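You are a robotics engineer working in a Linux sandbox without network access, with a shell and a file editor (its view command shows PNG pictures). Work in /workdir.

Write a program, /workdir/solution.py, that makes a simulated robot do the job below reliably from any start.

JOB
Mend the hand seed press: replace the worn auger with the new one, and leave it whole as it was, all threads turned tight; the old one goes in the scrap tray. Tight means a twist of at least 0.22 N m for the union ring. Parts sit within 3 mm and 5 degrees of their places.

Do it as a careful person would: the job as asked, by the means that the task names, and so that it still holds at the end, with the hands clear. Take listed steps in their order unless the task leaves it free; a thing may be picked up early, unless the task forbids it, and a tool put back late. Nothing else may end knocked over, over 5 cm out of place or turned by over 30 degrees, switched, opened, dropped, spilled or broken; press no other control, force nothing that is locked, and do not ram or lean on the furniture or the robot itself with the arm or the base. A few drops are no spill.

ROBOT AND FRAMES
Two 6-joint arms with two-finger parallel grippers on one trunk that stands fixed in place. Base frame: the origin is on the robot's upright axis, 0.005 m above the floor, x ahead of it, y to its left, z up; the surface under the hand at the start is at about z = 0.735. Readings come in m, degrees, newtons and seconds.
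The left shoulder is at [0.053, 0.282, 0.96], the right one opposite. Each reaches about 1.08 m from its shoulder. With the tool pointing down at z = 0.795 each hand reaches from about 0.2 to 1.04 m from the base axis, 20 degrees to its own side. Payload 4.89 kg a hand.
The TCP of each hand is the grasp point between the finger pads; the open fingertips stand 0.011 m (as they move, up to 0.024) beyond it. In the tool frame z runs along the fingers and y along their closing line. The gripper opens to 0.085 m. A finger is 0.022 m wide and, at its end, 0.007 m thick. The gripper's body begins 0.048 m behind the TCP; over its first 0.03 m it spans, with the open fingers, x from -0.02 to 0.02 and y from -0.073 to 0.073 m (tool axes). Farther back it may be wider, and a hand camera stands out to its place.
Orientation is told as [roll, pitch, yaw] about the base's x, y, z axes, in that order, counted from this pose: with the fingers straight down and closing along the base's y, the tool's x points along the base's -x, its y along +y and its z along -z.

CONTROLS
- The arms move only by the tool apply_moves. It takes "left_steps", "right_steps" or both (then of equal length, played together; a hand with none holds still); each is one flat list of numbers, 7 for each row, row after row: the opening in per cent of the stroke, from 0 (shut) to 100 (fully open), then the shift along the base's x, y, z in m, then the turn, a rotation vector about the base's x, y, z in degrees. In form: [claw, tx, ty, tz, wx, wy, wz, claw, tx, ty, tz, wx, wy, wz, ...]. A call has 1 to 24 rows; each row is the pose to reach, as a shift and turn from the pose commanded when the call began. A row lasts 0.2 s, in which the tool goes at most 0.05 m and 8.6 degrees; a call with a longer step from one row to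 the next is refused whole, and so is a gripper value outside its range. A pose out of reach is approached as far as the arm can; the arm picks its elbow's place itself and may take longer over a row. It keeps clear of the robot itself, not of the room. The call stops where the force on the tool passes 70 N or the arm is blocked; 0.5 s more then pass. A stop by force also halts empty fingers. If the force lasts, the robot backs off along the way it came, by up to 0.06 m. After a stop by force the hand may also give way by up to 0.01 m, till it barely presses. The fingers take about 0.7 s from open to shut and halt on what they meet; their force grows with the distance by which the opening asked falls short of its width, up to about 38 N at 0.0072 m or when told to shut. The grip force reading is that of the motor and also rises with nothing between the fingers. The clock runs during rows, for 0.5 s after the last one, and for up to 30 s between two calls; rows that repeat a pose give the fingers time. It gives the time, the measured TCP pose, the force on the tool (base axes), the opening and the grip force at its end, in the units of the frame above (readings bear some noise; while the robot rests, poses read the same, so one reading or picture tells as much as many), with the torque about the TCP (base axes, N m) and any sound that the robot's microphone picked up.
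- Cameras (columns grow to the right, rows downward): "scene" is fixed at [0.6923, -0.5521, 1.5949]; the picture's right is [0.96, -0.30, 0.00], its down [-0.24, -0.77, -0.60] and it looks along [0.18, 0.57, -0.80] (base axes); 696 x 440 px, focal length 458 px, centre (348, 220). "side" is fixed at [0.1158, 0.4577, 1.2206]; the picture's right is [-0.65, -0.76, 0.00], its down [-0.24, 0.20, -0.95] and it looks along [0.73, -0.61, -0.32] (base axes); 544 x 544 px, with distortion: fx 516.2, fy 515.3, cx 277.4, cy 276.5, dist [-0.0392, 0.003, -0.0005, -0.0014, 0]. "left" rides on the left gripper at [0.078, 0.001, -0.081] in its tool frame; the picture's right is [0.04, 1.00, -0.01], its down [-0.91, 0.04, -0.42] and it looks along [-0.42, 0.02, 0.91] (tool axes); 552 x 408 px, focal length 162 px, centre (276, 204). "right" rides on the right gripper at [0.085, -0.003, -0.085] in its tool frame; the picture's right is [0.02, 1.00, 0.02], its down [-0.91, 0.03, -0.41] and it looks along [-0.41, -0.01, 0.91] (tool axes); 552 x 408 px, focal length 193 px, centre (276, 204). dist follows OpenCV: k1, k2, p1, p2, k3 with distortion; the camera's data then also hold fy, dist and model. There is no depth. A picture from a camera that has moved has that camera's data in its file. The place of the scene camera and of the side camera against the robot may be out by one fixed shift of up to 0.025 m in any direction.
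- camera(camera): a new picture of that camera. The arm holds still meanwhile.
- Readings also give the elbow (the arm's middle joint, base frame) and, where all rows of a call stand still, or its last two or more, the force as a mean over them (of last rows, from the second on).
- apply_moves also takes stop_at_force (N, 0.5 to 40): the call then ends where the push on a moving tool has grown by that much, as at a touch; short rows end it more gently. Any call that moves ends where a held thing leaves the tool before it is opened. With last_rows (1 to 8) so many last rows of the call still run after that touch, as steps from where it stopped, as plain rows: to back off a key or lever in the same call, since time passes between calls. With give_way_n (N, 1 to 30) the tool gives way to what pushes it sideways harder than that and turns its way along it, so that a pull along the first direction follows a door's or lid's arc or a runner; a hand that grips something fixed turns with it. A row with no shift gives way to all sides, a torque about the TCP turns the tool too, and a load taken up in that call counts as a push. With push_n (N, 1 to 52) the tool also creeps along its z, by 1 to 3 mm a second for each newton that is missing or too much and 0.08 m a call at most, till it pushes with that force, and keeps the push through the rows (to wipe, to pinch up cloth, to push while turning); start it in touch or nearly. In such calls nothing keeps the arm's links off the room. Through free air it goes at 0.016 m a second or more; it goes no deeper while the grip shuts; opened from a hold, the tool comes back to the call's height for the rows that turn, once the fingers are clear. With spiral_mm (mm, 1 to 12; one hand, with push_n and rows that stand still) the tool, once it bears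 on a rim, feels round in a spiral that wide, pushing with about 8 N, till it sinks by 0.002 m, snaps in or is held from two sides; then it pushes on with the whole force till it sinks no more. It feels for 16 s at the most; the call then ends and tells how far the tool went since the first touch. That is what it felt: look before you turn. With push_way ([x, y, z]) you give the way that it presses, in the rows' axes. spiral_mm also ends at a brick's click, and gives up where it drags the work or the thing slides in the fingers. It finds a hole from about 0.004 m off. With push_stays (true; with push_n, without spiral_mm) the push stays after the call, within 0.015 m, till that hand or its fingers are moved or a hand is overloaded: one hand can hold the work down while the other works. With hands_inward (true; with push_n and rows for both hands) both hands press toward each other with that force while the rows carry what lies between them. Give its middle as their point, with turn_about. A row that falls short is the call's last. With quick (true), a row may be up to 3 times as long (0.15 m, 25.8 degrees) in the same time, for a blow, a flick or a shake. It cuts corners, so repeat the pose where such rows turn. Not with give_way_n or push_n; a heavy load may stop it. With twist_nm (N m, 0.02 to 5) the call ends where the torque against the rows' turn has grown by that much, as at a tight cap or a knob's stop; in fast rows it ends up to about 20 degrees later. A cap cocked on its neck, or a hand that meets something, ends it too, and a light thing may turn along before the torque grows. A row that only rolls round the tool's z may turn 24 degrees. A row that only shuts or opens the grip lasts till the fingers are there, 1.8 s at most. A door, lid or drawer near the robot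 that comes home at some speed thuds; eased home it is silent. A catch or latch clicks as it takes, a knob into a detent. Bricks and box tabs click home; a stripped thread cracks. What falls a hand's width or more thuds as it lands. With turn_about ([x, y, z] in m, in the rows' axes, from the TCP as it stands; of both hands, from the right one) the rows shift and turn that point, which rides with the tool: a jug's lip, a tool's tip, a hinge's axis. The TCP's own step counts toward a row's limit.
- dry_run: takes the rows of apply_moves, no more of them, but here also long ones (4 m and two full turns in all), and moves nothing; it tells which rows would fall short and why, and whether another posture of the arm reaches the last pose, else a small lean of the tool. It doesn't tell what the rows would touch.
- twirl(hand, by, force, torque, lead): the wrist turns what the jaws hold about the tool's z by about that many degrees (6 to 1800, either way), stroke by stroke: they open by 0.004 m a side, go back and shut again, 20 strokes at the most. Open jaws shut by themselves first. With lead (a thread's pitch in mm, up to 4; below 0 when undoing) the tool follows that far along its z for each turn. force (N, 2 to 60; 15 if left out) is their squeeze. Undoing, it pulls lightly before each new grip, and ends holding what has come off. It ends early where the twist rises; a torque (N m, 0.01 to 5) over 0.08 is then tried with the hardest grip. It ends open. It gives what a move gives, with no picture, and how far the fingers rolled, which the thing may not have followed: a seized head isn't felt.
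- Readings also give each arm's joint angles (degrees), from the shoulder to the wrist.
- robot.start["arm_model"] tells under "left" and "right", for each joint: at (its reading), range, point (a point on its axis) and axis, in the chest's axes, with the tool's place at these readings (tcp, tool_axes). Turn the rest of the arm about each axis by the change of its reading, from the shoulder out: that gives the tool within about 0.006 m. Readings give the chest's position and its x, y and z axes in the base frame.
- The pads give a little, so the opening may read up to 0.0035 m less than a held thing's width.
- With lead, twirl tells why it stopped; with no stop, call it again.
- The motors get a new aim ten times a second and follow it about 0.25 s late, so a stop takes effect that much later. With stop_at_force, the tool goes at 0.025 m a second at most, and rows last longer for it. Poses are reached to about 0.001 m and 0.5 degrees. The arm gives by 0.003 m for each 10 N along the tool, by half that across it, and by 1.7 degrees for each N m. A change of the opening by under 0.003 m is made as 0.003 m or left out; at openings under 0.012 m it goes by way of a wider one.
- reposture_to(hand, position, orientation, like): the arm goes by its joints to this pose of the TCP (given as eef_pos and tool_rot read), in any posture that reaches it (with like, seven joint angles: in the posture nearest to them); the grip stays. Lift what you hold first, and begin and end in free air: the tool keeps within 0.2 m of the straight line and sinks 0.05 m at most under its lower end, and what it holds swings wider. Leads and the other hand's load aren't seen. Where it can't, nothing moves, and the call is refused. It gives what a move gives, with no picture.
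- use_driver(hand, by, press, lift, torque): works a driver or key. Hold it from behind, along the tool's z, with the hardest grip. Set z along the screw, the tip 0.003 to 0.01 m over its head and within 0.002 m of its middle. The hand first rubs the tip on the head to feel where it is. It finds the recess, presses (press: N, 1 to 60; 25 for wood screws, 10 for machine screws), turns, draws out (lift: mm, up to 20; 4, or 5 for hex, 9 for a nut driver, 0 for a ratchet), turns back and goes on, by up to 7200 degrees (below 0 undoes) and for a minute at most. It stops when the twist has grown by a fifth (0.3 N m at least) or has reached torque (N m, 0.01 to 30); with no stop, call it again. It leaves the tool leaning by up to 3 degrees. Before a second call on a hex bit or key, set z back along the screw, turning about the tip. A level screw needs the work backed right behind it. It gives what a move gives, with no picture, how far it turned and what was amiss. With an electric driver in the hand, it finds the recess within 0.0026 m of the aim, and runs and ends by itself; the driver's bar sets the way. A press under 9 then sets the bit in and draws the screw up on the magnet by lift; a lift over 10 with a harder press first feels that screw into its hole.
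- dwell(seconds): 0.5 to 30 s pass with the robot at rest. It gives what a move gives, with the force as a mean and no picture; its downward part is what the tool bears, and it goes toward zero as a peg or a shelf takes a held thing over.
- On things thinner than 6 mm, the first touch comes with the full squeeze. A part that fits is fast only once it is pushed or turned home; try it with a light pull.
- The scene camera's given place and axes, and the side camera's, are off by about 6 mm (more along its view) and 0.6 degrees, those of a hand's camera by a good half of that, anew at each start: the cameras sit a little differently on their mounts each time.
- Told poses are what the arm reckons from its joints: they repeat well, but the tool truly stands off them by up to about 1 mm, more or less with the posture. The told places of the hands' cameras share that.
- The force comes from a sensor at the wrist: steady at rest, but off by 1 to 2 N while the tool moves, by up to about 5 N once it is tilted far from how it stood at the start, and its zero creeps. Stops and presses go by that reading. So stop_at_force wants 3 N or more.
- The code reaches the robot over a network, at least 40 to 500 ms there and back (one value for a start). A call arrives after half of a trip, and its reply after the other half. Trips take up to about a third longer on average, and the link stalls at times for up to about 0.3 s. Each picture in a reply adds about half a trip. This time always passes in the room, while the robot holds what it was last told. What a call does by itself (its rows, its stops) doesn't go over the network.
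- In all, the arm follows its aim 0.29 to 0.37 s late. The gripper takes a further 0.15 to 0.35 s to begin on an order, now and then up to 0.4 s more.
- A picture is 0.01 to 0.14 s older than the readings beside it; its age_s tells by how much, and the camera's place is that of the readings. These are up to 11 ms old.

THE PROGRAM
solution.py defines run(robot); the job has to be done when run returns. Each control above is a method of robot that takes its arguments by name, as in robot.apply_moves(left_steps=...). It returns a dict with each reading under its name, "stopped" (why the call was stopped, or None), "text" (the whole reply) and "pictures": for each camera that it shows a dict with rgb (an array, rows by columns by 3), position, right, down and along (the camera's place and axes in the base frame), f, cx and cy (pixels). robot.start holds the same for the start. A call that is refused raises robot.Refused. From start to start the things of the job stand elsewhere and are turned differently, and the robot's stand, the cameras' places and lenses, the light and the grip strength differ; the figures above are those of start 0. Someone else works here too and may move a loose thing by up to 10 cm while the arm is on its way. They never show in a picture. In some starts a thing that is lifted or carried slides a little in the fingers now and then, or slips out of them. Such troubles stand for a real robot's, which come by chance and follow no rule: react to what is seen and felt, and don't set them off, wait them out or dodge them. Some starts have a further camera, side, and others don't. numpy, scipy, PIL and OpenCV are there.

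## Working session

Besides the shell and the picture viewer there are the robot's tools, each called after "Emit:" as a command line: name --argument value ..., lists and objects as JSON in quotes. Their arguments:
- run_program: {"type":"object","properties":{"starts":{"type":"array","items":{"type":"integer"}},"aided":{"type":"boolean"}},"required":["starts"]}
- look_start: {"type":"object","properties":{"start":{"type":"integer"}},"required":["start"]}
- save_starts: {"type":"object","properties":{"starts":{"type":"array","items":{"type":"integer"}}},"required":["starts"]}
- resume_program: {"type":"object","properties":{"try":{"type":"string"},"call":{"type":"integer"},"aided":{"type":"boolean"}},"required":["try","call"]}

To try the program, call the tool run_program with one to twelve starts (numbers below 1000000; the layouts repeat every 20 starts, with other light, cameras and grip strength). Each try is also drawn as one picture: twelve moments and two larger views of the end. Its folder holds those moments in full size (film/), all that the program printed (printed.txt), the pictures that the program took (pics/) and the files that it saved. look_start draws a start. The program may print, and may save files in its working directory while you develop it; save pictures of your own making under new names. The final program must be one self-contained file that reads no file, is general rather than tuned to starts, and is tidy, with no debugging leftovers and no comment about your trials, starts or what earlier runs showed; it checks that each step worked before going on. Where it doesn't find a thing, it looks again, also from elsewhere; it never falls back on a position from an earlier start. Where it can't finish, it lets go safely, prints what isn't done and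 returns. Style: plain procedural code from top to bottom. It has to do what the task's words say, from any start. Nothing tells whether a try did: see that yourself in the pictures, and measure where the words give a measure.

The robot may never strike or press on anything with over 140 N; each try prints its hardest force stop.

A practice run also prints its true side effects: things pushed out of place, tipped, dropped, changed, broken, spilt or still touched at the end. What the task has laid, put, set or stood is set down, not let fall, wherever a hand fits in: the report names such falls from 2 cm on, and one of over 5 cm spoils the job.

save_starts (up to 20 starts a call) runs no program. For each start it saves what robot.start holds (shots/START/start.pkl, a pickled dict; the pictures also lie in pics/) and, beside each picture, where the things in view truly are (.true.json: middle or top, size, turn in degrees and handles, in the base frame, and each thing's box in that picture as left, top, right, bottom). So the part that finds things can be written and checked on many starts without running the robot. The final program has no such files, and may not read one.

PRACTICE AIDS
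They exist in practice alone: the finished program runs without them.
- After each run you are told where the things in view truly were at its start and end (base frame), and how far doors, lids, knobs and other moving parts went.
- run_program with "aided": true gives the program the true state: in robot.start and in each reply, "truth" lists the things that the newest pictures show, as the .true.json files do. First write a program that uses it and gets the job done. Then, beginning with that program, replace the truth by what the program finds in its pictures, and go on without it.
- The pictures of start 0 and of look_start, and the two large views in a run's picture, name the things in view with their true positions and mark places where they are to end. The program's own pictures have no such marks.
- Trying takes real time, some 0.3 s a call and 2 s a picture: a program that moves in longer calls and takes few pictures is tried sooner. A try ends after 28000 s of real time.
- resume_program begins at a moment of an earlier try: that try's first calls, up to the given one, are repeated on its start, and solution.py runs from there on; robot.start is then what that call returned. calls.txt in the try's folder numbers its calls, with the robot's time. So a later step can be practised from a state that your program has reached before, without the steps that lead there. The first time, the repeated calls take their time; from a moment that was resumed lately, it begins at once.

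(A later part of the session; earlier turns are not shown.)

```bash
cd /workdir; sed -n 1,330p dev/p3_job.py
```

```text
# ---------------------------------------------------------------- taking and setting down

def grip_poses(part, hold, swings):
    """Poses that hold the part as given, swung round its axis by each of the angles."""
    foot, axis = held_rod(*hold)
    across = unit(np.cross(part.axis, [1, 0, 0] if stands(part) else -UP))
    first = Rotation.align_vectors([part.axis, across], [axis, [0, 1, 0]])[0]
    turns = Rotation.from_rotvec(np.outer(swings, part.axis), degrees=True) * first
    angles = (turns * Rotation.from_matrix(FINGERS_DOWN)).as_euler("ZXY", degrees=True) * [1, 1, -1]
    return np.column_stack([part.foot - turns.apply(foot), angles])


def fits_press(part, holds):
    """Which of the holds let the hand stand the part on the press."""
    return (holds[..., 0] > part.hold[0] - 0.009) & (holds[..., 1] < 75) & (holds[..., 1] > -58)


def plan_grip(job, hand, part):
    """The hold, the swing round the part's axis and the opening to take it with; None if there is no room."""
    height, angle, depth = part.hold
    heights, angles, swings = [height], [angle, -angle], np.arange(-179.9, 180, 5)
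    opening, leeway = part.width + 0.034, 0
    if not stands(part):
        heights, angles = np.arange(0.022, part.length - 0.018, 0.01), [50, 63, 90, 115, -50, -63, -90, -115]
        depth, opening, leeway = 0.012, part.width + 0.016, 0.006
    elif part is job.barrel and on_press(job, part):
        swings = job.slots + np.arange(-180, 180, 30)  # with the pads square on two slots it doesn't roll
    holds = spread_out(heights, angles, [depth])
    poses = np.vstack([grip_poses(part, hold, swings) for hold in holds])
    usable = (abs(poses[:, 4]) < 32) & (abs(poses[:, 5]) < 90)
    holds, swings, poses = np.repeat(holds, len(swings), 0)[usable], np.tile(swings, len(holds))[usable], poses[usable]
    ignore = [part.name, "bench"] + ["press"] * int(on_press(job, part))
    margins = np.min([room(job, hand, some, ignore, opening, leeway=leeway)
                      for some in (poses, backed_off(poses), shifted(poses, 0.13 * UP))], axis=0)
    costs = abs(poses[:, 3] - natural_yaw(hand, part.foot)) + 2000 * abs(holds[:, 0] - height)
    costs += abs(poses[:, 4]) * (8 + 0.8 * abs(poses[:, 5]))
    if part is job.worn and not stands(part):
        costs += 2 * abs(poses[:, 5])
    else:
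        costs += 0.9 * abs(holds[:, 1] - 60) + 400 * ~fits_press(part, holds)
    costs += sum(500 * np.exp(-np.linalg.norm(poses[:, :3] - point, axis=1) / 0.02) for point in part.tried_at)
    best = choose(margins, costs, 0.015 - 1.5 * leeway)
    return None if best is None else (holds[best], swings[best], opening)


def look_over(job, hand, point, height=0.28, swing=0):
    """Three views from above of the bench round the point, from higher up or nearer by where room is short."""
    yaw, load = natural_yaw(hand, point) + swing, job.load[hand]
    poses = np.array([[*(point + ahead * heading(yaw) + aside * heading(yaw + 90))[:2], job.bench + height, yaw, 0, tilt]
                      for ahead, aside, tilt in ((0.03, -0.08, 0), (-0.04, 0, 15), (0.03, 0.08, 0))])
    for _ in range(20):
        tight, low = room(job, hand, poses, opening=job.opening[hand], load=load) < 0.025, poses[:, 2] < job.bench + 0.2
        poses[tight & low, 2] += 0.02
        poses[tight & ~low] = drawn_in(job, hand, poses[tight & ~low], 0.1)
    views = look_from(job, hand, poses + [0, 0, 0, 0, 0, 25 * bool(load)])
    if not views:
        raise Trouble(f"the {hand} hand has no room to look round")
    for view in views:
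        mark_changes(job, view)
    return views


def look_round(job, hand, part):
    """Near views of a standing part from both sides, then from where the hand would come for it."""
    plan, poses = plan_grip(job, hand, part), []
    for side in (-1, 1, 0) if plan else ():
        near = backed_off(grip_poses(part, plan[0], plan[1] + side * np.array([40, 30, 20])), 0.09)
        options = np.vstack([near, shifted(near, 0.06 * UP)])
        best = choose(room(job, hand, options, opening=STROKE), np.arange(len(options)))
        poses += [] if best is None else [options[best]]
    return look_from(job, hand, poses)


def look_closely(job, hand, part):
    """Fit the part to near views. Returns them, or None if they don't show it."""
    if stands(part):
        views = look_round(job, hand, part)
    else:
        views = look_over(job, hand, middle_of(part), 0.11, (0, 50, -50)[part.misses % 3])
    return views if len(views) > 1 and refine_part(job, part, views, 0.018) else None


def locate(job, hand, part):
    """Find the part where it was last seen, else in ever wider circles. Returns near views of it."""
    job.opening[hand] = STROKE
    views = None if part.misses % 2 else look_closely(job, hand, part)
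    last, above, passed = (part.foot, part.axis), [], []
    middle = middle_of(part) if part.lost_at is None else part.lost_at
    for shift, reach in (((0, 0), 0.22), ((-0.1, 0), 0.3), ((0, 0.2), 0.4), ((0, -0.2), 0.5)):
        if views:
            break
        part.lost_at = middle
        above += look_over(job, hand, middle + [*shift, 0])
        spot_part(job, part, above, middle, reach, passed=passed)
        views = look_closely(job, hand, part)
        passed += points_along(part)
    if not views:
        note_place(job, part, *last)
        part.misses += 1
        raise Trouble(f"the {hand} hand cannot find the {part.name} within its reach")
    part.lost_at = None
    return views


def free_hand(job, part):
    """The hand that holds the part, else an empty one: after several misses, mostly the nearer one."""
    holding = [hand for hand in SIDE if job.load[hand] and job.load[hand].part is part]
    hand = holding[0] if holding else other_hand(part.hand) if job.load[part.hand] else part.hand
    if part.misses > 2 and not holding:
        nearer = "left" if middle_of(part)[1] > 0 else "right"
        hand = nearer if part.misses % 3 < 2 else other_hand(nearer)
    park(job, other_hand(hand))
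    if job.load[hand] and not holding:
        set_aside(job, hand)
    return hand


def reach_round_lying(job, hand, part, pose):
    """Feel down on both sides of the lying part, lastly with the jaws close to it. Returns whether that is deep enough."""
    for opening, relief in ((job.opening[hand], 0.003), (part.width + 0.004, 0.0005)):
        set_jaws(job, hand, opening)
        if feel(job, hand, (pose - job.aim[hand])[:3], 5, 0.0035):
            move(job, hand, backed_off(job.aim[hand], relief))
    _, angle, depth = hold_at(measured(job, hand), part)
    return depth < 0.0225 + 0.004 * abs(np.cos(np.radians(angle)))


def grip(job, hand, part, views):
    """Shut the fingers on the part that the views show. Returns what was amiss, or None."""
    plan = plan_grip(job, hand, part)
    if plan is None:
        return "is out of reach"
    hold, swing, opening = plan
    pose = grip_poses(part, hold, [swing])[0]
    set_jaws(job, hand, opening)
    travel(job, hand, backed_off(pose))
    if not stands(part):
        part.tried_at.append(pose[:3])
        if not reach_round_lying(job, hand, part, pose):
            return "has something in its way"
    elif feel(job, hand, (pose - job.aim[hand])[:3], 6, 0.005):
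        return "has something in its way"
    elif refine_part(job, part, views + 2 * [snap(job, hand)], 0.003) or part.misses:
        move(job, hand, grip_poses(part, hold, [swing])[0])
    else:
        return "may have been moved"
    set_jaws(job, hand, 0)
    return "is not between the fingers" if abs(gap_of(job, hand) - part.width) > 0.004 else None


def take(job, part):
    """Have the part in a hand, lifted clear of where it was. Returns the hand."""
    hand = free_hand(job, part)
    if job.load[hand]:
        job.load[hand].tries += 1
        if job.load[hand].tries <= 3:
            return hand
        set_aside(job, hand)
    amiss = grip(job, hand, part, locate(job, hand, part))
    if amiss:
        part.misses += 1
        raise Trouble(f"the {part.name} {amiss}")
    start = job.aim[hand]
    job.load[hand] = SimpleNamespace(part=part, hold=hold_at(measured(job, hand), part), yaw=start[3], tries=1)
    if on_press(job, part):
        job.axis[hand] = np.append(load_foot(job, hand)[:2], job.bench)
    if feel(job, hand, 0.09 * (part.axis if stands(part) else UP), 18, 0.005):
        if job.aim[hand][2] < start[2] + 0.08:
            feel(job, hand, (start - job.aim[hand])[:3], 25)
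            job.load[hand] = None
            raise Trouble(f"the {part.name} is stuck")
    move(job, hand, shifted(job.aim[hand], (0.08 if part is job.barrel else 0.04) * UP), 0.015)
    del job.obstacles[part.name]
    part.misses, part.tried_at = 0, []
    check_hold(job, hand, [snap(job, hand)], either_way=not stands(part))
    if part is not job.worn and not fits_press(part, job.load[hand].hold):
        set_aside(job, hand)
        raise Trouble(f"the {part.name} needs another grip to be held upright")
    return hand


def release(job, hand):
    """Open the fingers, note where the load now is and draw the hand away."""
    load, pose = job.load[hand], measured(job, hand)
    foot, axis = held_rod(*load.hold)
    job.load[hand] = None
    note_place(job, load.part, pose[:3] + axes_of(pose) @ foot, axes_of(pose) @ axis)
    set_jaws(job, hand, load.part.width + (0.03 if stands(load.part) else 0.012))
    move(job, hand, backed_off(job.aim[hand]) if stands(load.part) else shifted(job.aim[hand], 0.09 * UP), 0.015)


def lying_pose(load, point, yaw, lean=0.0):
    """The pose in which the load lies level with its middle on the point."""
    foot, axis = held_rod(*load.hold)
    return pose_at(point + load.part.girth / 2 * UP, foot + axis * load.part.length / 2,
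                   wrap(yaw), load.hold[1] - 90 * np.sign(load.hold[1]), lean)


def standing_pose(load, point, yaw):
    """The pose in which the load stands upright with its foot on the point."""
    return pose_at(point, held_rod(*load.hold)[0], yaw, load.hold[1])


def set_down(job, hand, pose):
    """From above the pose, lower the load until it is borne, and let go."""
    move(job, hand, shifted(pose, 0.06 * UP), 0.015)
    if not feel(job, hand, -0.07 * UP, 6) or job.aim[hand][2] > pose[2] + 0.018:
        job.load[hand].part.tried_at.append(pose[:3])
        raise Trouble(f"the {job.load[hand].part.name} does not come to rest where it should")
    release(job, hand)


def set_aside(job, hand):
    """Put the load on a free spot of the bench near the press: the barrel standing, an auger lying."""
    load = job.load[hand]
    options = list(product((-0.16, -0.1, 0), np.arange(-0.4, 0.41, 0.05), (-90, -45, 0, 45, 90)))
    place = standing_pose if load.part is job.barrel else lying_pose
    poses = np.array([place(load, job.press + [ahead, aside, 0], yaw) for ahead, aside, yaw in options])
    sunk = SimpleNamespace(**{**vars(job), "bench": job.bench - 1})
    margins = np.minimum(room(sunk, hand, poses, load=load), room(job, hand, shifted(poses, 0.12 * UP), load=load))
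    for point in (job.holder, *load.part.tried_at):
        margins = np.minimum(margins, np.linalg.norm(poses[:, :2] - point[:2], axis=1) - 0.14)
    best = choose(margins, [abs(aside) + ahead - abs(yaw) / 200 for ahead, aside, yaw in options], 0.07)
    if best is None:
        raise Trouble(f"there is no room to put the {load.part.name} down")
    travel(job, hand, shifted(poses[best], 0.12 * UP))
    set_down(job, hand, poses[best])


def load_foot(job, hand):
    pose = measured(job, hand)
    return pose[:3] + axes_of(pose) @ held_rod(*job.load[hand].hold)[0]


def foot_height(job, hand):
    return load_foot(job, hand)[2] - job.bench


def press_pose(job, hand, height, yaw):
    """The pose in which the load stands on the press's axis with its foot at this height."""
    return standing_pose(job.load[hand], job.axis[hand] + height * UP, yaw)


def hover_over_press(job, hand, top, yaw):
    """Bring the load upright over the press's top, and see there how it sits in the fingers."""
    views = []
    for rise, swing in ((0.08, 12), (0.06, 0)):
        travel(job, hand, press_pose(job, hand, top + rise, yaw - swing * np.sign(yaw)))
        views.append(snap(job, hand))
    check_hold(job, hand, views)


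def lower_onto_press(job, hand, top, yaw, slack):
    """Lower the load to within the slack of its seat, feeling round wherever it lands on a rim."""
    load = job.load[hand]
    move(job, hand, press_pose(job, hand, top + 0.03, yaw), 0.015)
    for _ in range(3):
        feel(job, hand, (load.part.seat - 0.012 - foot_height(job, hand)) * UP, 8)
        if foot_height(job, hand) < load.part.seat + slack:
            return True
        play(job, hand, [job.aim[hand]] * 2, push_n=10, push_way=[0, 0, -1], spiral_mm=7)
    return foot_height(job, hand) < load.part.seat + slack


# ---------------------------------------------------------------- turning the union ring

def ring_pose(job, hand, yaw, undone):
    """The grip on the ring when that has been turned so far up its thread."""
    height = (RING_HEIGHT + THREAD_PITCH * max(undone, 0) / 360) * job.scale
    return pose_at(job.axis[hand] + (height + 0.005) * UP, [0, 0, 0.008], yaw, 51)


def swing_round_ring(job, hand, yaw):
    """Swing the open jaws to the yaw. Returns what the wrist's torque sensor reads there unloaded."""
    set_jaws(job, hand, RING_WIDTH * job.scale + 0.018)
    resync(job, hand)
    yaws = np.linspace(job.aim[hand][3], yaw, 2 + int(abs(yaw - job.aim[hand][3]) / 7.5))
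    play(job, hand, [ring_pose(job, hand, at, job.undone) for at in [*yaws[1:], yaw]])
    resync(job, hand)
    move(job, hand, ring_pose(job, hand, yaw, job.undone))
    return job.reading[hand + "_wrist_torque"][2]


def grip_ring(job, hand):
    """Shut the jaws on the ring. Where it draws the hand aside, the press's axis is put right."""
    set_jaws(job, hand, 0)
    if abs(gap_of(job, hand) - RING_WIDTH * job.scale) > 0.006:
        raise Trouble("the union ring is not between the fingers")
    across = heading(job.aim[hand][3] + 90)
    job.axis[hand] = job.axis[hand] + 0.6 * across * (across @ (measured(job, hand) - job.aim[hand])[:3])


def turn_ring(job, hand, yaw, pace, **limits):
    """Turn the gripped ring until the hand is at the yaw, following the thread's lead."""
    start = job.aim[hand][3]
    yaws = np.linspace(start, yaw, 2 + int(abs(yaw - start) / pace))[1:]
    stopped = play(job, hand, [ring_pose(job, hand, at, job.undone + at - start) for at in yaws], **limits)
    job.undone += job.aim[hand][3] - start
    return stopped


def go_to_ring(job):
    """Bring a hand's open jaws round the ring. Returns the hand, its range of yaws and a view."""
    sweeps = {}
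    for hand in ("right", "left"):
        park(job, other_hand(hand))
        sweeps[hand] = free_sweep(job, hand, lambda yaw: ring_pose(job, hand, yaw, 0))
        if np.ptp(sweeps[hand]) >= 45:
            break
    hand = max(sweeps, key=lambda name: np.ptp(sweeps[name]))
    low, high = sweeps[hand]
    if high - low < 20:
        raise Trouble("there is no room to turn the union ring")
    park(job, other_hand(hand))
    pose = ring_pose(job, hand, (low + high) / 2, job.undone)
    job.opening[hand] = STROKE
    travel(job, hand, backed_off(pose))
    view = snap(job, hand)
    if feel(job, hand, (pose - job.aim[hand])[:3], 8, 0.005):
        raise Trouble("the hand met something on its way to the union ring")
    return hand, low, high, view


def leave_ring(job, hand, yaw):
    swing_round_ring(job, hand, yaw)
    move(job, hand, backed_off(job.aim[hand]), 0.02)


def wind_up_ring(job, hand, low, high):
```

```bash
cd /workdir; sed -n 330,800p dev/p3_job.py
```

```text
def wind_up_ring(job, hand, low, high):
    """Wind the ring on in small steps. Returns whether it stands the full twist without turning.

    The pads bear most where they climb the ring's corners, so the steps span a whole facet.
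    """
    yaws = np.arange(high, max(low, high - 36), -1.5)
    unloaded = [swing_round_ring(job, hand, yaw) for yaw in (yaws[-1], high)]
    grip_ring(job, hand)
    twists = [0.0]
    for yaw in yaws[1:]:
        turn_ring(job, hand, yaw, 0.6)
        twists.append(job.reading[hand + "_wrist_torque"][2] - np.interp(yaw, (yaws[-1], high), unloaded))
        if min(twists[-2:]) > RING_TWIST:
            return True
    return False


# ---------------------------------------------------------------- the steps of the job

def survey(job):
    """Look over the bench with both hands and find the press, the tray and the new auger."""
    aside = 0.06 * len(job.survey) / 8 * (-1) ** (len(job.survey) // 8)
    for hand, side in SIDE.items():
        park(job, other_hand(hand))
        job.survey += look_from(job, hand, [
            [x, side * y + 0.03 + aside, job.bench + height, side * yaw, 0, tilt] for x, y, height, yaw, tilt
            in ((0.68, 0.2, 0.33, 30, 5), (0.66, 0.16, 0.28, -50, 35), (0.7, 0, 0.33, -30, 0), (0.6, -0.1, 0.3, 10, 25))])
    calibrate(job, job.survey[-16:])
    views = job.survey[-8:]
    find_press(job, views)
    find_leaflet(job, views)
    if not find_tray(job, views):
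        raise Trouble("the scrap tray is not in sight")
    describe_parts(job)
    if spot_part(job, job.new, views, job.press, 0.38, lying=len(job.survey) > 8) < 0.36:
        raise Trouble("the new auger is not in sight")
    job.holder = job.new.foot


def describe_parts(job):
    """Sizes of the loose parts, how each is held (as for held_rod) and by which hand for choice."""
    def part(name, outline, sizes, hold, hand):
        length, width, girth, seat, stand = job.scale * np.array(sizes)
        made = SimpleNamespace(name=name, outline=outline, length=length, width=width, girth=girth, seat=seat,
                               stand=stand, hold=hold, hand=hand, lost_at=None, misses=0, tried_at=[])
        note_place(job, made, job.press + seat * UP, UP)
        return made

    auger = AUGER_LENGTH, AUGER_WIDTH, AUGER_WIDTH, AUGER_SEAT, HOLDER_BOARD
    over_neck = (NECK_TOP - AUGER_SEAT) * job.scale + 0.026
    job.new = part("new auger", AUGER_OUTLINE, auger, (over_neck, 50, 0.006), "left")
    job.worn = part("worn auger", AUGER_OUTLINE, auger, (over_neck - 0.003, 55, 0.011), "right")
    job.barrel = part("barrel", BARREL_OUTLINE, (BARREL_LENGTH, BARREL_WIDTH, RING_WIDTH, NECK_TOP, 0),
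                      (0.05 * job.scale, 50, 0.004), "right")


def undo_ring(job):
    """Turn the ring stroke by stroke until a light pull lifts it."""
    hand, low, high, view = go_to_ring(job)
    if job.slots is None:
        job.slots = read_slots(job, view)[1]
    for _ in range(int(2200 / (high - low))):
        swing_round_ring(job, hand, low)
        grip_ring(job, hand)
        turn_ring(job, hand, high, 7.5)
        pose, before = job.aim[hand], measured(job, hand)[2]
        move(job, hand, shifted(pose, 0.004 * UP), 0.002)
        lifted = measured(job, hand)[2] - before
        move(job, hand, pose, 0.002)
        if lifted > 0.0028:
            return leave_ring(job, hand, (low + high) / 2)
    raise Trouble("the union ring does not come off its thread")


def lift_barrel(job):
    """Lift the barrel, and the loose ring with it, off the press."""
    try:
        take(job, job.barrel)
    except Trouble:
        if job.barrel.lost_at is None and job.obstacles.get("barrel") == []:
            job.done.discard(undo_ring)
        raise
    set_press_top(job, AUGER_SEAT + AUGER_LENGTH)


def tray_pose(job, hand):
    """A pose that lays the hand's load along the scrap tray, or None if that is out of reach."""
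    options = list(product((0, 180), (0, -12, 12, -24, 24), (0, -8, 8)))
    poses = np.array([lying_pose(job.load[hand], job.tray.centre, job.tray.yaw + flip + skew, lean)
                      for flip, skew, lean in options])
    margins = np.minimum(room(job, hand, shifted(poses, 0.005 * UP), ["bench"], 0.035),
                         room(job, hand, shifted(poses, 0.1 * UP)))
    costs = [abs(skew) + 4 * abs(lean) for _, skew, lean in options] + 0.3 * abs(poses[:, 3] - job.aim[hand][3])
    best = choose(margins, costs, 0.008)
    return None if best is None else poses[best]


def check_tray(job, hand, views):
    """Make sure of the tray's place, looking round if the views don't show it."""
    if not find_tray(job, views) and not find_tray(job, look_over(job, hand, job.tray.centre)):
        raise Trouble("the scrap tray cannot be found")


def remove_worn_auger(job):
    """Take the worn auger and lay it in the scrap tray, or aside if this hand can't reach that."""
    mended = tighten_ring in job.done
    if job.worn.misses > 1 and not on_press(job, job.worn) and not mended:
        return  # it is out of the press, and easier to get at once both hands are free
    hand = take(job, job.worn)
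    if not mended:
        set_press_top(job, NECK_TOP)
    for _ in range(4):
        pose, centre, hold = tray_pose(job, hand), job.tray.centre, job.load[hand].hold
        if pose is None:
            return set_aside(job, hand)
        above = shifted(pose, 0.1 * UP)
        beside = shifted(above, 0.06 * UP - 0.1 * heading(natural_yaw(hand, centre)))
        views = look_from(job, hand, [beside])
        travel(job, hand, above)
        views.append(snap(job, hand))
        check_hold(job, hand, views)
        check_tray(job, hand, views)
        if np.linalg.norm(job.tray.centre - centre) < 0.012 and all(abs(job.load[hand].hold - hold) < [0.008, 3, 1]):
            return set_down(job, hand, pose)
    raise Trouble("the worn auger cannot be brought over the scrap tray")


def fit_new_auger(job):
    """Stand the new auger in the press and turn it under a push until its square tang drops home."""
    hand = take(job, job.new)
    set_press_top(job, NECK_TOP)
    seat, top = job.new.seat, NECK_TOP * job.scale

    def turned(angles):
        return [press_pose(job, hand, foot_height(job, hand), job.aim[hand][3] + angle) for angle in angles]

    low, high = free_sweep(job, hand, lambda yaw: press_pose(job, hand, seat, yaw))
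    hover_over_press(job, hand, top, low)
    if not lower_onto_press(job, hand, top, low, 0.02):
        raise Trouble("the new auger does not go into the press")
    home = max(seat + 0.0045, min(seat + 0.009, foot_height(job, hand) - 0.006))
    while foot_height(job, hand) > home and job.aim[hand][3] < high - 12:
        if play(job, hand, turned(range(2, 17, 2)), push_n=7, push_way=[0, 0, -1]):
            break
    feel(job, hand, -0.012 * UP, 8)
    seated = foot_height(job, hand) < home
    if seated:
        # The tang has six degrees of play to either side: run it to one end and back to the middle.
        play(job, hand, turned([-3, -6, -9, -12, -15, -15, -15, -12, -10, -8.5, -8.5]))
    release(job, hand)
    set_press_top(job, AUGER_SEAT + AUGER_LENGTH + 0.011 * (not seated))
    if not seated:
        raise Trouble("the new auger's tang has not dropped into its socket")


def square_barrel(job, hand):
    """Turn the barrel on the press until its slots are as they were. Returns how far it stands too high."""
    height, yaw = foot_height(job, hand), job.aim[hand][3]
    for _ in range(3):
        set_jaws(job, hand, job.barrel.width + 0.03)
        rise, slots = read_slots(job, snap(job, hand))
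        error = wrap(12 * (slots - job.slots)) / 12
        if abs(error) < 3 or rise > SEAT_SLACK:
            break
        move(job, hand, press_pose(job, hand, height, yaw + error))
        set_jaws(job, hand, 0)
        move(job, hand, press_pose(job, hand, height, yaw), turn=3, twist_nm=0.4)
    return rise


def refit_barrel(job):
    """Lower the barrel over the auger, turned as it was."""
    hand = take(job, job.barrel)
    top = (AUGER_SEAT + AUGER_LENGTH) * job.scale
    set_press_top(job, AUGER_SEAT + AUGER_LENGTH)
    yaws = job.slots + np.arange(-150, 180, 30)
    poses = [press_pose(job, hand, job.barrel.seat, yaw) for yaw in yaws]
    best = choose(room(job, hand, poses, ["press"]), abs(yaws - job.load[hand].yaw))
    if best is None:
        raise Trouble("there is no room to put the barrel back")
    hover_over_press(job, hand, top, yaws[best])
    if not lower_onto_press(job, hand, top, yaws[best], 0.004):
        raise Trouble("the barrel does not go down over the auger")
    rise = square_barrel(job, hand)
    release(job, hand)
    set_press_top(job, NECK_TOP + BARREL_LENGTH)
    if rise > SEAT_SLACK:
        job.done -= {lift_barrel, fit_new_auger}
        raise Trouble("the barrel does not sit down on the press")


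def tighten_ring(job):
    """Run the ring down until it stands the full twist, and see that all sits as low as before."""
    hand, low, high, _ = go_to_ring(job)
    tight, free_at = False, job.undone
    while not tight and job.undone > -700:
        swing_round_ring(job, hand, high)
        grip_ring(job, hand)
        # Short runs keep the drift of the torque sensor well under the stop.
        stopped = any(turn_ring(job, hand, yaw, 4, twist_nm=0.4) for yaw in np.linspace(high, low, 5)[1:])
        tight = (stopped or job.undone < 0) and wind_up_ring(job, hand, low, min(high, (low + high) / 2 + 18))
    job.undone = 0
    leave_ring(job, hand, (low + high) / 2)
    view = snap(job, hand)
    ring, barrel = ring_rise(job, view), read_slots(job, view)[0]
    if not tight or max(ring, barrel) > SEAT_SLACK:
        job.undone = np.clip(ring / THREAD_PITCH * 360, 0, free_at)
        job.done -= {undo_ring, lift_barrel, refit_barrel}
        raise Trouble("the union ring does not close the press")


def check_scrap(job):
    """See that the worn auger lies in the scrap tray, and put it there if it doesn't."""
    hand = free_hand(job, job.worn)
    if not job.load[hand]:
        check_tray(job, hand, locate(job, hand, job.worn))
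        if in_tray(job, job.worn.foot, job.worn.axis):
            return
    remove_worn_auger(job)
    raise Trouble("the worn auger was not yet in the scrap tray")


def find_lost_parts(job):
    """See where whatever slipped from the fingers has come to rest, before a hand can run into it."""
    for part in (job.barrel, job.worn, job.new):
        if part and part.lost_at is not None:
            locate(job, free_hand(job, part), part)
            if on_press(job, part):
                set_press_top(job, (part.seat + part.length) / job.scale + 0.01)
            if on_press(job, part) and part is job.barrel:
                job.done.discard(lift_barrel)


def stand_clear(job):
    """Put down whatever is still held and take both hands away from the work."""
    for hand in sorted(SIDE, key=lambda name: abs(job.aim[name][1])):
        for _ in range(3):
            try:
                if job.load[hand]:
                    set_aside(job, hand)
                park(job, hand)
                break
            except (Trouble, job.robot.Refused) as trouble:
                recover(job, trouble)


def recover(job, trouble):
    print("Trouble:", trouble)
    for hand in SIDE:
        try:
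            withdraw(job, hand)
        except (Trouble, job.robot.Refused) as further:
            print("Trouble:", further)


def new_job(robot):
    job = SimpleNamespace(
        robot=robot, reading=dict(robot.start), bench=0.735, survey=[], obstacles={}, done=set(), undone=0,
        leaflet=None, tray=None, slots=None, new=None, worn=None, barrel=None, load=dict.fromkeys(SIDE),
        opening=dict.fromkeys(SIDE, STROKE), mount=dict.fromkeys(SIDE, np.zeros(6)))
    job.aim = {hand: measured(job, hand) for hand in SIDE}
    return job


def run(robot):
    job = new_job(robot)
    steps = {survey: "find the things on the bench", undo_ring: "undo the union ring",
             lift_barrel: "lift off the barrel", remove_worn_auger: "take out the worn auger",
             fit_new_auger: "fit the new auger", refit_barrel: "put the barrel back",
             tighten_ring: "tighten the union ring", check_scrap: "leave the worn auger in the scrap tray"}
    failures = dict.fromkeys(steps, 0)
    while len(job.done) < len(steps) and max(failures.values()) < 9:
        step = next(step for step in steps if step not in job.done)
        try:
            find_lost_parts(job)
            step(job)
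            job.done.add(step)
        except (Trouble, robot.Refused) as trouble:
            failures[step] += 1
            recover(job, trouble)
    stand_clear(job)
    undone = [what for step, what in steps.items() if step not in job.done]
    print("Not done: " + "; ".join(undone) if undone else "The press is mended.")
```

```bash
cd /workdir; cat dev/p2a_view.py dev/p2b_match.py
```

```text
# ---------------------------------------------------------------- pictures

def project(view, points):
    """Pixel (column, row) of each point; far outside the picture if it lies behind the camera."""
    local = (points - view.origin) @ view.axes
    pixels = view.f * local[..., :2] / np.maximum(local[..., 2:], 1e-3) + view.centre
    return np.where(local[..., 2:] > 1e-3, pixels, -1e4).clip(-1e4, 1e4)


def on_level(view, pixels, height):
    """Where the rays of the pixels meet a level plane."""
    flat = (pixels - view.centre) / view.f
    rays = np.concatenate([flat, np.ones_like(flat[..., :1])], axis=-1) @ view.axes.T
    return view.origin + rays * (height - view.origin[2]) / rays[..., 2:]


def sample(image, pixels):
    """The image at a two-dimensional array of pixels, zero outside it."""
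    return cv2.remap(image, pixels.astype(np.float32), None, cv2.INTER_LINEAR)


def level_grid(low, high, step, height):
    xs, ys = np.arange(low[0], high[0], step), np.arange(low[1], high[1], step)
    return np.stack(np.broadcast_arrays(xs[:, None], ys[None, :], height), axis=-1)


def set_mount(view, mount):
    """Correct the view's told camera by a shift and a turn (radians), both in its own axes."""
    view.origin = view.told_origin + view.told_axes @ mount[:3]
    view.axes = view.told_axes @ Rotation.from_rotvec(mount[3:]).as_matrix()


def past_fingers(view, gap):
    """Mask of the pixels that the gripper does not hide."""
    half, tip = gap / 2, 0.025 - 0.012 * (gap / STROKE) ** 2
    solids = [list(product((-0.036, 0.036), (-0.034, 0.034), (-0.09, -0.06)))]
    for side in (1, -1):
        solids.append(list(product((-0.012, 0.012), side * np.array([half, half + 0.01]), (tip - 0.04, tip))))
        solids.append([*product((-0.015, 0.015), side * np.array([half, half + 0.017]), [tip - 0.036]),
                       *product((-0.021, 0.021), side * np.array([half, half + 0.034]), [tip - 0.053]),
                       *product((-0.021, 0.021), side * np.array([half * 0.5, 0.077]), [-0.085])])
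    mask = np.ones(view.rgb.shape[:2], np.float32)
    for corners in solids:
        pixels = project(view, view.pose[:3] + np.array(corners) @ axes_of(view.pose).T)
        cv2.fillConvexPoly(mask, cv2.convexHull(pixels.round().astype(np.int32)), 0)
    return cv2.erode(mask, np.ones((5, 5)), borderValue=0)


def edge_field(shade):
    """Each pixel's edge as a vector at twice the gradient's angle, with the contrast evened out."""
    shade = cv2.GaussianBlur(2 * shade - shade.mean(axis=2, keepdims=True), (0, 0), 0.7)
    down, right = np.gradient(shade, axis=(0, 1))
    field = np.dstack([(right ** 2 - down ** 2).mean(axis=2), (2 * right * down).mean(axis=2)])
    energy = (right ** 2 + down ** 2).mean(axis=2)
    usual = cv2.GaussianBlur(energy, (0, 0), 3) + 9 * np.median(energy)
    return field / np.sqrt(energy * usual + 1e-12)[..., None]


def make_view(job, hand, picture):
    view = SimpleNamespace(
        hand=hand, pose=measured(job, hand), rgb=np.ascontiguousarray(picture["rgb"][..., :3]),
        f=picture["f"], centre=np.array([picture["cx"], picture["cy"]]) - 0.5,
        told_origin=np.array(picture["position"], float), change=None,
        told_axes=np.array([picture["right"], picture["down"], picture["along"]], float).T)
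    set_mount(view, job.mount[hand])
    view.clear = past_fingers(view, gap_of(job, hand))
    shade = np.log(view.rgb.astype(np.float32) + 20)
    view.grey, view.edges = shade.mean(axis=2), edge_field(shade) * view.clear[..., None]
    view.tint = cv2.GaussianBlur(shade - 0.8 * view.grey[..., None], (0, 0), 0.7)
    return view


def mark_changes(job, view):
    """Give the view a map, from 0 to 1, of how unlike all the first pictures of the bench it is."""
    points = on_level(view, np.dstack(np.indices(view.clear.shape)[::-1]), job.bench)
    least = np.full(view.clear.shape, np.inf)
    for first in job.survey:
        pixels = project(first, points)
        both = (sample(first.clear, pixels) * view.clear > 0.99) & (unit(first.origin - points)[..., 2] > 0.45)
        if both.sum() > 1000:
            change = view.tint - sample(first.tint, pixels)
            change = np.linalg.norm(change - np.median(change[both], axis=0), axis=2) * both
            least[both] = np.minimum(least, cv2.GaussianBlur(change, (0, 0), 0.8))[both]
    known = np.isfinite(least)
    view.change = np.zeros_like(view.clear)
    if known.any():
        view.change[known] = least[known] / (least[known] + 3 * np.median(least[known]) + 0.03)


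def snap(job, hand):
    return make_view(job, hand, job.robot.camera(camera=hand)["pictures"][hand])


def look_from(job, hand, poses):
    """Views from those of the poses that the hand has room for."""
    views = []
    for pose in np.array(poses, float):
        if room(job, hand, pose, load=job.load[hand])[0] > 0.005:
            travel(job, hand, pose)
            views.append(snap(job, hand))
    return views


def grain_on_bench(job, view, grid):
    """The view laid flat on the bench with its contrast evened out, and where it is sharp."""
    pixels = project(view, grid)
    grey = np.log(sample(view.rgb, pixels).astype(np.float32).mean(axis=2) + 10)
    detail = cv2.GaussianBlur(grey, (0, 0), 1) - cv2.GaussianBlur(grey, (0, 0), 6)
    detail /= np.sqrt(cv2.GaussianBlur(detail ** 2, (0, 0), 8)) + 0.005
    steep = unit(view.origin - grid)[..., 2] > 0.55
    sharp = cv2.erode(((sample(view.clear, pixels) > 0.9) & steep).astype(np.uint8), np.ones((25, 25)))
    return np.clip(128 + 50 * detail, 0, 255).astype(np.uint8), sharp


def match_grain(job, views):
    """Pixels in each pair of views that show the same spot of the bench."""
    step = 0.0015
    grid = level_grid((0.35, -0.55), (1.1, 0.6), step, job.bench)
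    flats = [grain_on_bench(job, view, grid) for view in views]
    matches = []
    for (one, (image, sharp)), (two, (other, other_sharp)) in combinations(zip(views, flats), 2):
        spots = cv2.goodFeaturesToTrack(image, 150, 0.02, 14, mask=sharp & other_sharp, blockSize=15)
        if spots is None:
            continue
        found = cv2.calcOpticalFlowPyrLK(image, other, spots, None, winSize=(25, 25), maxLevel=2)[0]
        pairs = np.array([(a, b) for a, b in zip(spots[:, 0], found[:, 0]) if cv2.matchTemplate(
            cv2.getRectSubPix(image, (25, 25), a.tolist()), cv2.getRectSubPix(other, (25, 25), b.tolist()),
            cv2.TM_CCOEFF_NORMED)[0, 0] > 0.75 and np.linalg.norm(a - b) < 25])
        if len(pairs) >= 5:
            points = grid[0, 0] + step * np.dstack([pairs[..., 1], pairs[..., 0], 0 * pairs[..., 0]])
            matches.append((one, project(one, points[:, 0]), two, project(two, points[:, 1])))
    return matches


def calibrate(job, views):
    """Find the bench's height and how the hand cameras sit from the grain seen in the views."""
    spread = np.tile([0.003] * 3 + [0.005] * 3, 2)

    def adopt(values):
        job.mount = dict(zip(SIDE, (values[:12] * spread).reshape(2, 6)))
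        job.bench = values[12] / 100
        for view in views:
            set_mount(view, job.mount[view.hand])

    def misfit(values, matches):
        adopt(values)
        errors = np.concatenate([on_level(one, first, job.bench) - on_level(two, second, job.bench)
                                 for one, first, two, second in matches])[:, :2] / 0.001
        errors /= (1 + np.sum(errors ** 2, axis=1, keepdims=True) / 2) ** 0.45
        return np.concatenate([errors.ravel() * np.sqrt(12 * len(views) / len(errors)), values[:12]])

    values = np.append(np.concatenate(list(job.mount.values())) / spread, 100 * job.bench)
    for _ in range(2):
        matches = match_grain(job, views)
        if not matches:
            raise Trouble("the bench cannot be made out")
        values = least_squares(misfit, values, args=(matches,), max_nfev=25).x
        adopt(values)


# ---------------------------------------------------------------- matching outlines

def pieces(start, end, count):
    points = np.linspace(start, end, count + 1)
    return np.stack([points[:-1], points[1:]], axis=1)


def round_outline(flanks, rims):
    """Short edges of a turned part, their ends as (height, radius, quarter turns from the viewer).

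    A flank is (height, radius, height, radius); a rim is (height, radius, from, to quarter turns).
    """
    edges = []
    for side in (1, -1):
        edges += [pieces((low, near, side), (high, far, side), 1 + int((high - low) / 0.005))
                  for low, near, high, far in flanks]
        edges += [pieces((height, radius, side * first), (height, radius, side * last),
                         2 + int(radius * (last - first) / 0.004)) for height, radius, first, last in rims]
    return np.concatenate(edges)


AUGER_OUTLINE = round_outline(
    [(0, 0.0055, 0.012, 0.0055), (0.014, 0.0105, 0.021, 0.0105), (0.023, 0.0085, 0.124, 0.0085),
     (0.126, 0.008, 0.134, 0.004)],
    [(0, 0.0055, 0, 1), (0.014, 0.0105, 0, 1), (0.021, 0.0105, 0, 1.4), (0.134, 0.004, 0, 1)])
BARREL_OUTLINE = round_outline(
    [(-0.0115, 0.0283, 0.009, 0.0283), (0.02, 0.0165, 0.094, 0.0165), (0.097, 0.0065, 0.105, 0.0065)],
    [(-0.0115, 0.0283, 0, 1), (0.0095, 0.028, 0, 1.4), (0.095, 0.016, 1, 2), (0.105, 0.0065, 1, 2)])
CREST_TURN = pieces((-0.3 * FLIGHT_PITCH, 0.0107, -1.2), (0.3 * FLIGHT_PITCH, 0.0107, 1.2), 8)
CRESTS = np.array([np.concatenate([CREST_TURN + [0.113 - FLIGHT_PITCH * (turn + phase), 0, 0] for turn in range(6)])
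                   for phase in np.arange(8) / 8])
SQUARE = np.concatenate([pieces(start, end, 9) for start, end in (
    ((-0.42, -0.5), (0.42, -0.5)), ((-0.42, 0.5), (0.42, 0.5)),
    ((-0.5, -0.4), (-0.5, 0.4)), ((0.5, -0.4), (0.5, 0.4)))])


def on_rods(view, feet, axes, scales, marks):
    """Pixels of marks (height, radius, quarter turns from the viewer) on each of many rods."""
    beside = np.cross(axes, view.origin - feet)
    distance = np.linalg.norm(beside, axis=1, keepdims=True) + 1e-9
    beside = beside / distance
    height, radius, quarters = marks.reshape(-1, 3).T
    height, radius = height * np.reshape(scales, (-1, 1)), radius * np.reshape(scales, (-1, 1))
    angle = quarters * np.pi / 2
    angle = angle - np.sin(angle) * np.minimum(radius / distance, 1)
    local = np.stack(np.broadcast_arrays(height, radius * np.cos(angle), radius * np.sin(angle)), axis=-1)
    frames = np.stack(np.broadcast_arrays(axes, np.cross(beside, axes), beside), axis=1)
    return project(view, feet[:, None] + local @ frames).reshape(len(feet), *marks.shape[:-1], 2)


def on_rectangles(view, centres, height, yaws, sizes):
    """Pixels of the short edges of many level rectangles."""
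    sides = np.stack([heading(yaws), heading(yaws + 90)], axis=1) * sizes[:, :, None]
    middles = np.column_stack([centres, np.broadcast_to(height, len(centres))])
    return project(view, middles[:, None, None] + SQUARE @ sides[:, None])


def edge_match(view, ends):
    """How well the view's edges run along each set of short edges, and the share of them in sight."""
    middle, way = ends.mean(axis=2), ends[:, :, 1] - ends[:, :, 0]
    field = sample(view.ridges, middle)
    right, down = way[..., 0], way[..., 1]
    match = (field[..., 0] * (down ** 2 - right ** 2) - field[..., 1] * 2 * right * down)
    return np.array([(match / (right ** 2 + down ** 2 + 0.3)).mean(axis=1), field[..., 2].mean(axis=1)])


def crest_match(view, feet, axes, scales, hidden):
    """How well the view's edges run along an auger's flight, at whichever spin fits best."""
    ends = on_rods(view, feet, axes, scales, CRESTS[:, CRESTS[0, :, 0, 0] > hidden + 0.006])
    return edge_match(view, np.concatenate(ends))[0].reshape(len(feet), -1).max(axis=1)


def flight_match(view, feet, axes, scales):
    """How clearly each rod shows the stripes of an auger's flight, from 0 to 1."""
    heights = 0.04 + FLIGHT_PITCH * np.arange(24) / 4
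    marks = np.array([[(height, 0.008, quarters) for height in heights] for quarters in (-0.35, 0.35)])
    pixels = on_rods(view, feet, axes, scales, marks).reshape(len(feet), -1, 2)
    grey = sample(view.grey, pixels).reshape(len(feet), 2, 6, 4)
    clear = sample(view.clear, pixels).reshape(grey.shape).min(axis=3) > 0.99
    waves = (grey @ np.array([1, 1j, -1, -1j])) * clear
    return abs((waves / (abs(waves) + 0.25)).mean(axis=2)).mean(axis=1)


def change_match(view, feet, axes, length, width):
    """How much more the view has changed on each rod than round it."""
    along = np.linspace(0.03, 0.97, 14) * length
    within = [(height, width / 4, quarters) for height in along for quarters in (-1, 1)]
    beside = [(height, width / 2 + 0.008, quarters) for height in along[1::2] for quarters in (-1, 1)]
    past = [(height, 0, 0) for height in (-0.014, -0.007, length + 0.007, length + 0.014)]
    within, beside, past = (sample(view.change, on_rods(view, feet, axes, 1, np.array(marks))).mean(axis=1)
                            for marks in (within, beside, past))
    return within - 0.5 * beside - 0.25 * past


def best_match(views, match, guesses, freedom, blurs, distance):
    """Climb from the best guesses through ever sharper edges. Returns the winner and its score.

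    match(view, guesses) gives edge_match's pair. freedom is the change in each number of a
    guess that moves its outline by about a metre, or zero where it is fixed. blurs are in
    metres at about this distance from the cameras.
    """
    def score(trials):
        batches = np.array_split(trials, 1 + len(trials) // 3000)
        total, seen = np.hstack([sum(match(view, batch) for view in views) for batch in batches])
        return total / np.maximum(seen, 0.7 * len(views))

    random = np.random.default_rng(0)
    guesses = np.atleast_2d(np.array(guesses, float))
    for stage, blur in enumerate(blurs):
        for view in views:
            width = max(0.6, blur * view.f / distance)
            ridges = cv2.GaussianBlur(view.edges, (0, 0), width) - cv2.GaussianBlur(view.edges, (0, 0), 3 * width + 2)
            view.ridges = np.dstack([ridges, view.clear])
        guesses = guesses[np.argsort(-score(guesses))[:4 ** (len(blurs) - stage)]]
        for step in blur * np.geomspace(1, 0.35 if stage + 1 < len(blurs) else 0.1, 4 + 3 * stage):
            changes = random.normal(size=(len(guesses), max(16, 200 // len(guesses)), len(freedom)))
            changes[:, 0] = 0
            trials = guesses[:, None] + changes * step * np.array(freedom)
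            scores = score(trials.reshape(-1, len(freedom))).reshape(len(guesses), -1)
            guesses = trials[np.arange(len(guesses)), scores.argmax(axis=1)]
    return guesses[scores.max(axis=1).argmax()], scores.max()


def spread_out(*ranges):
    return np.stack(np.meshgrid(*ranges, indexing="ij"), axis=-1).reshape(-1, len(ranges))


def around(point, reach, step):
    return [middle + np.arange(-reach, reach + step / 2, step) for middle in point[:2]]
```

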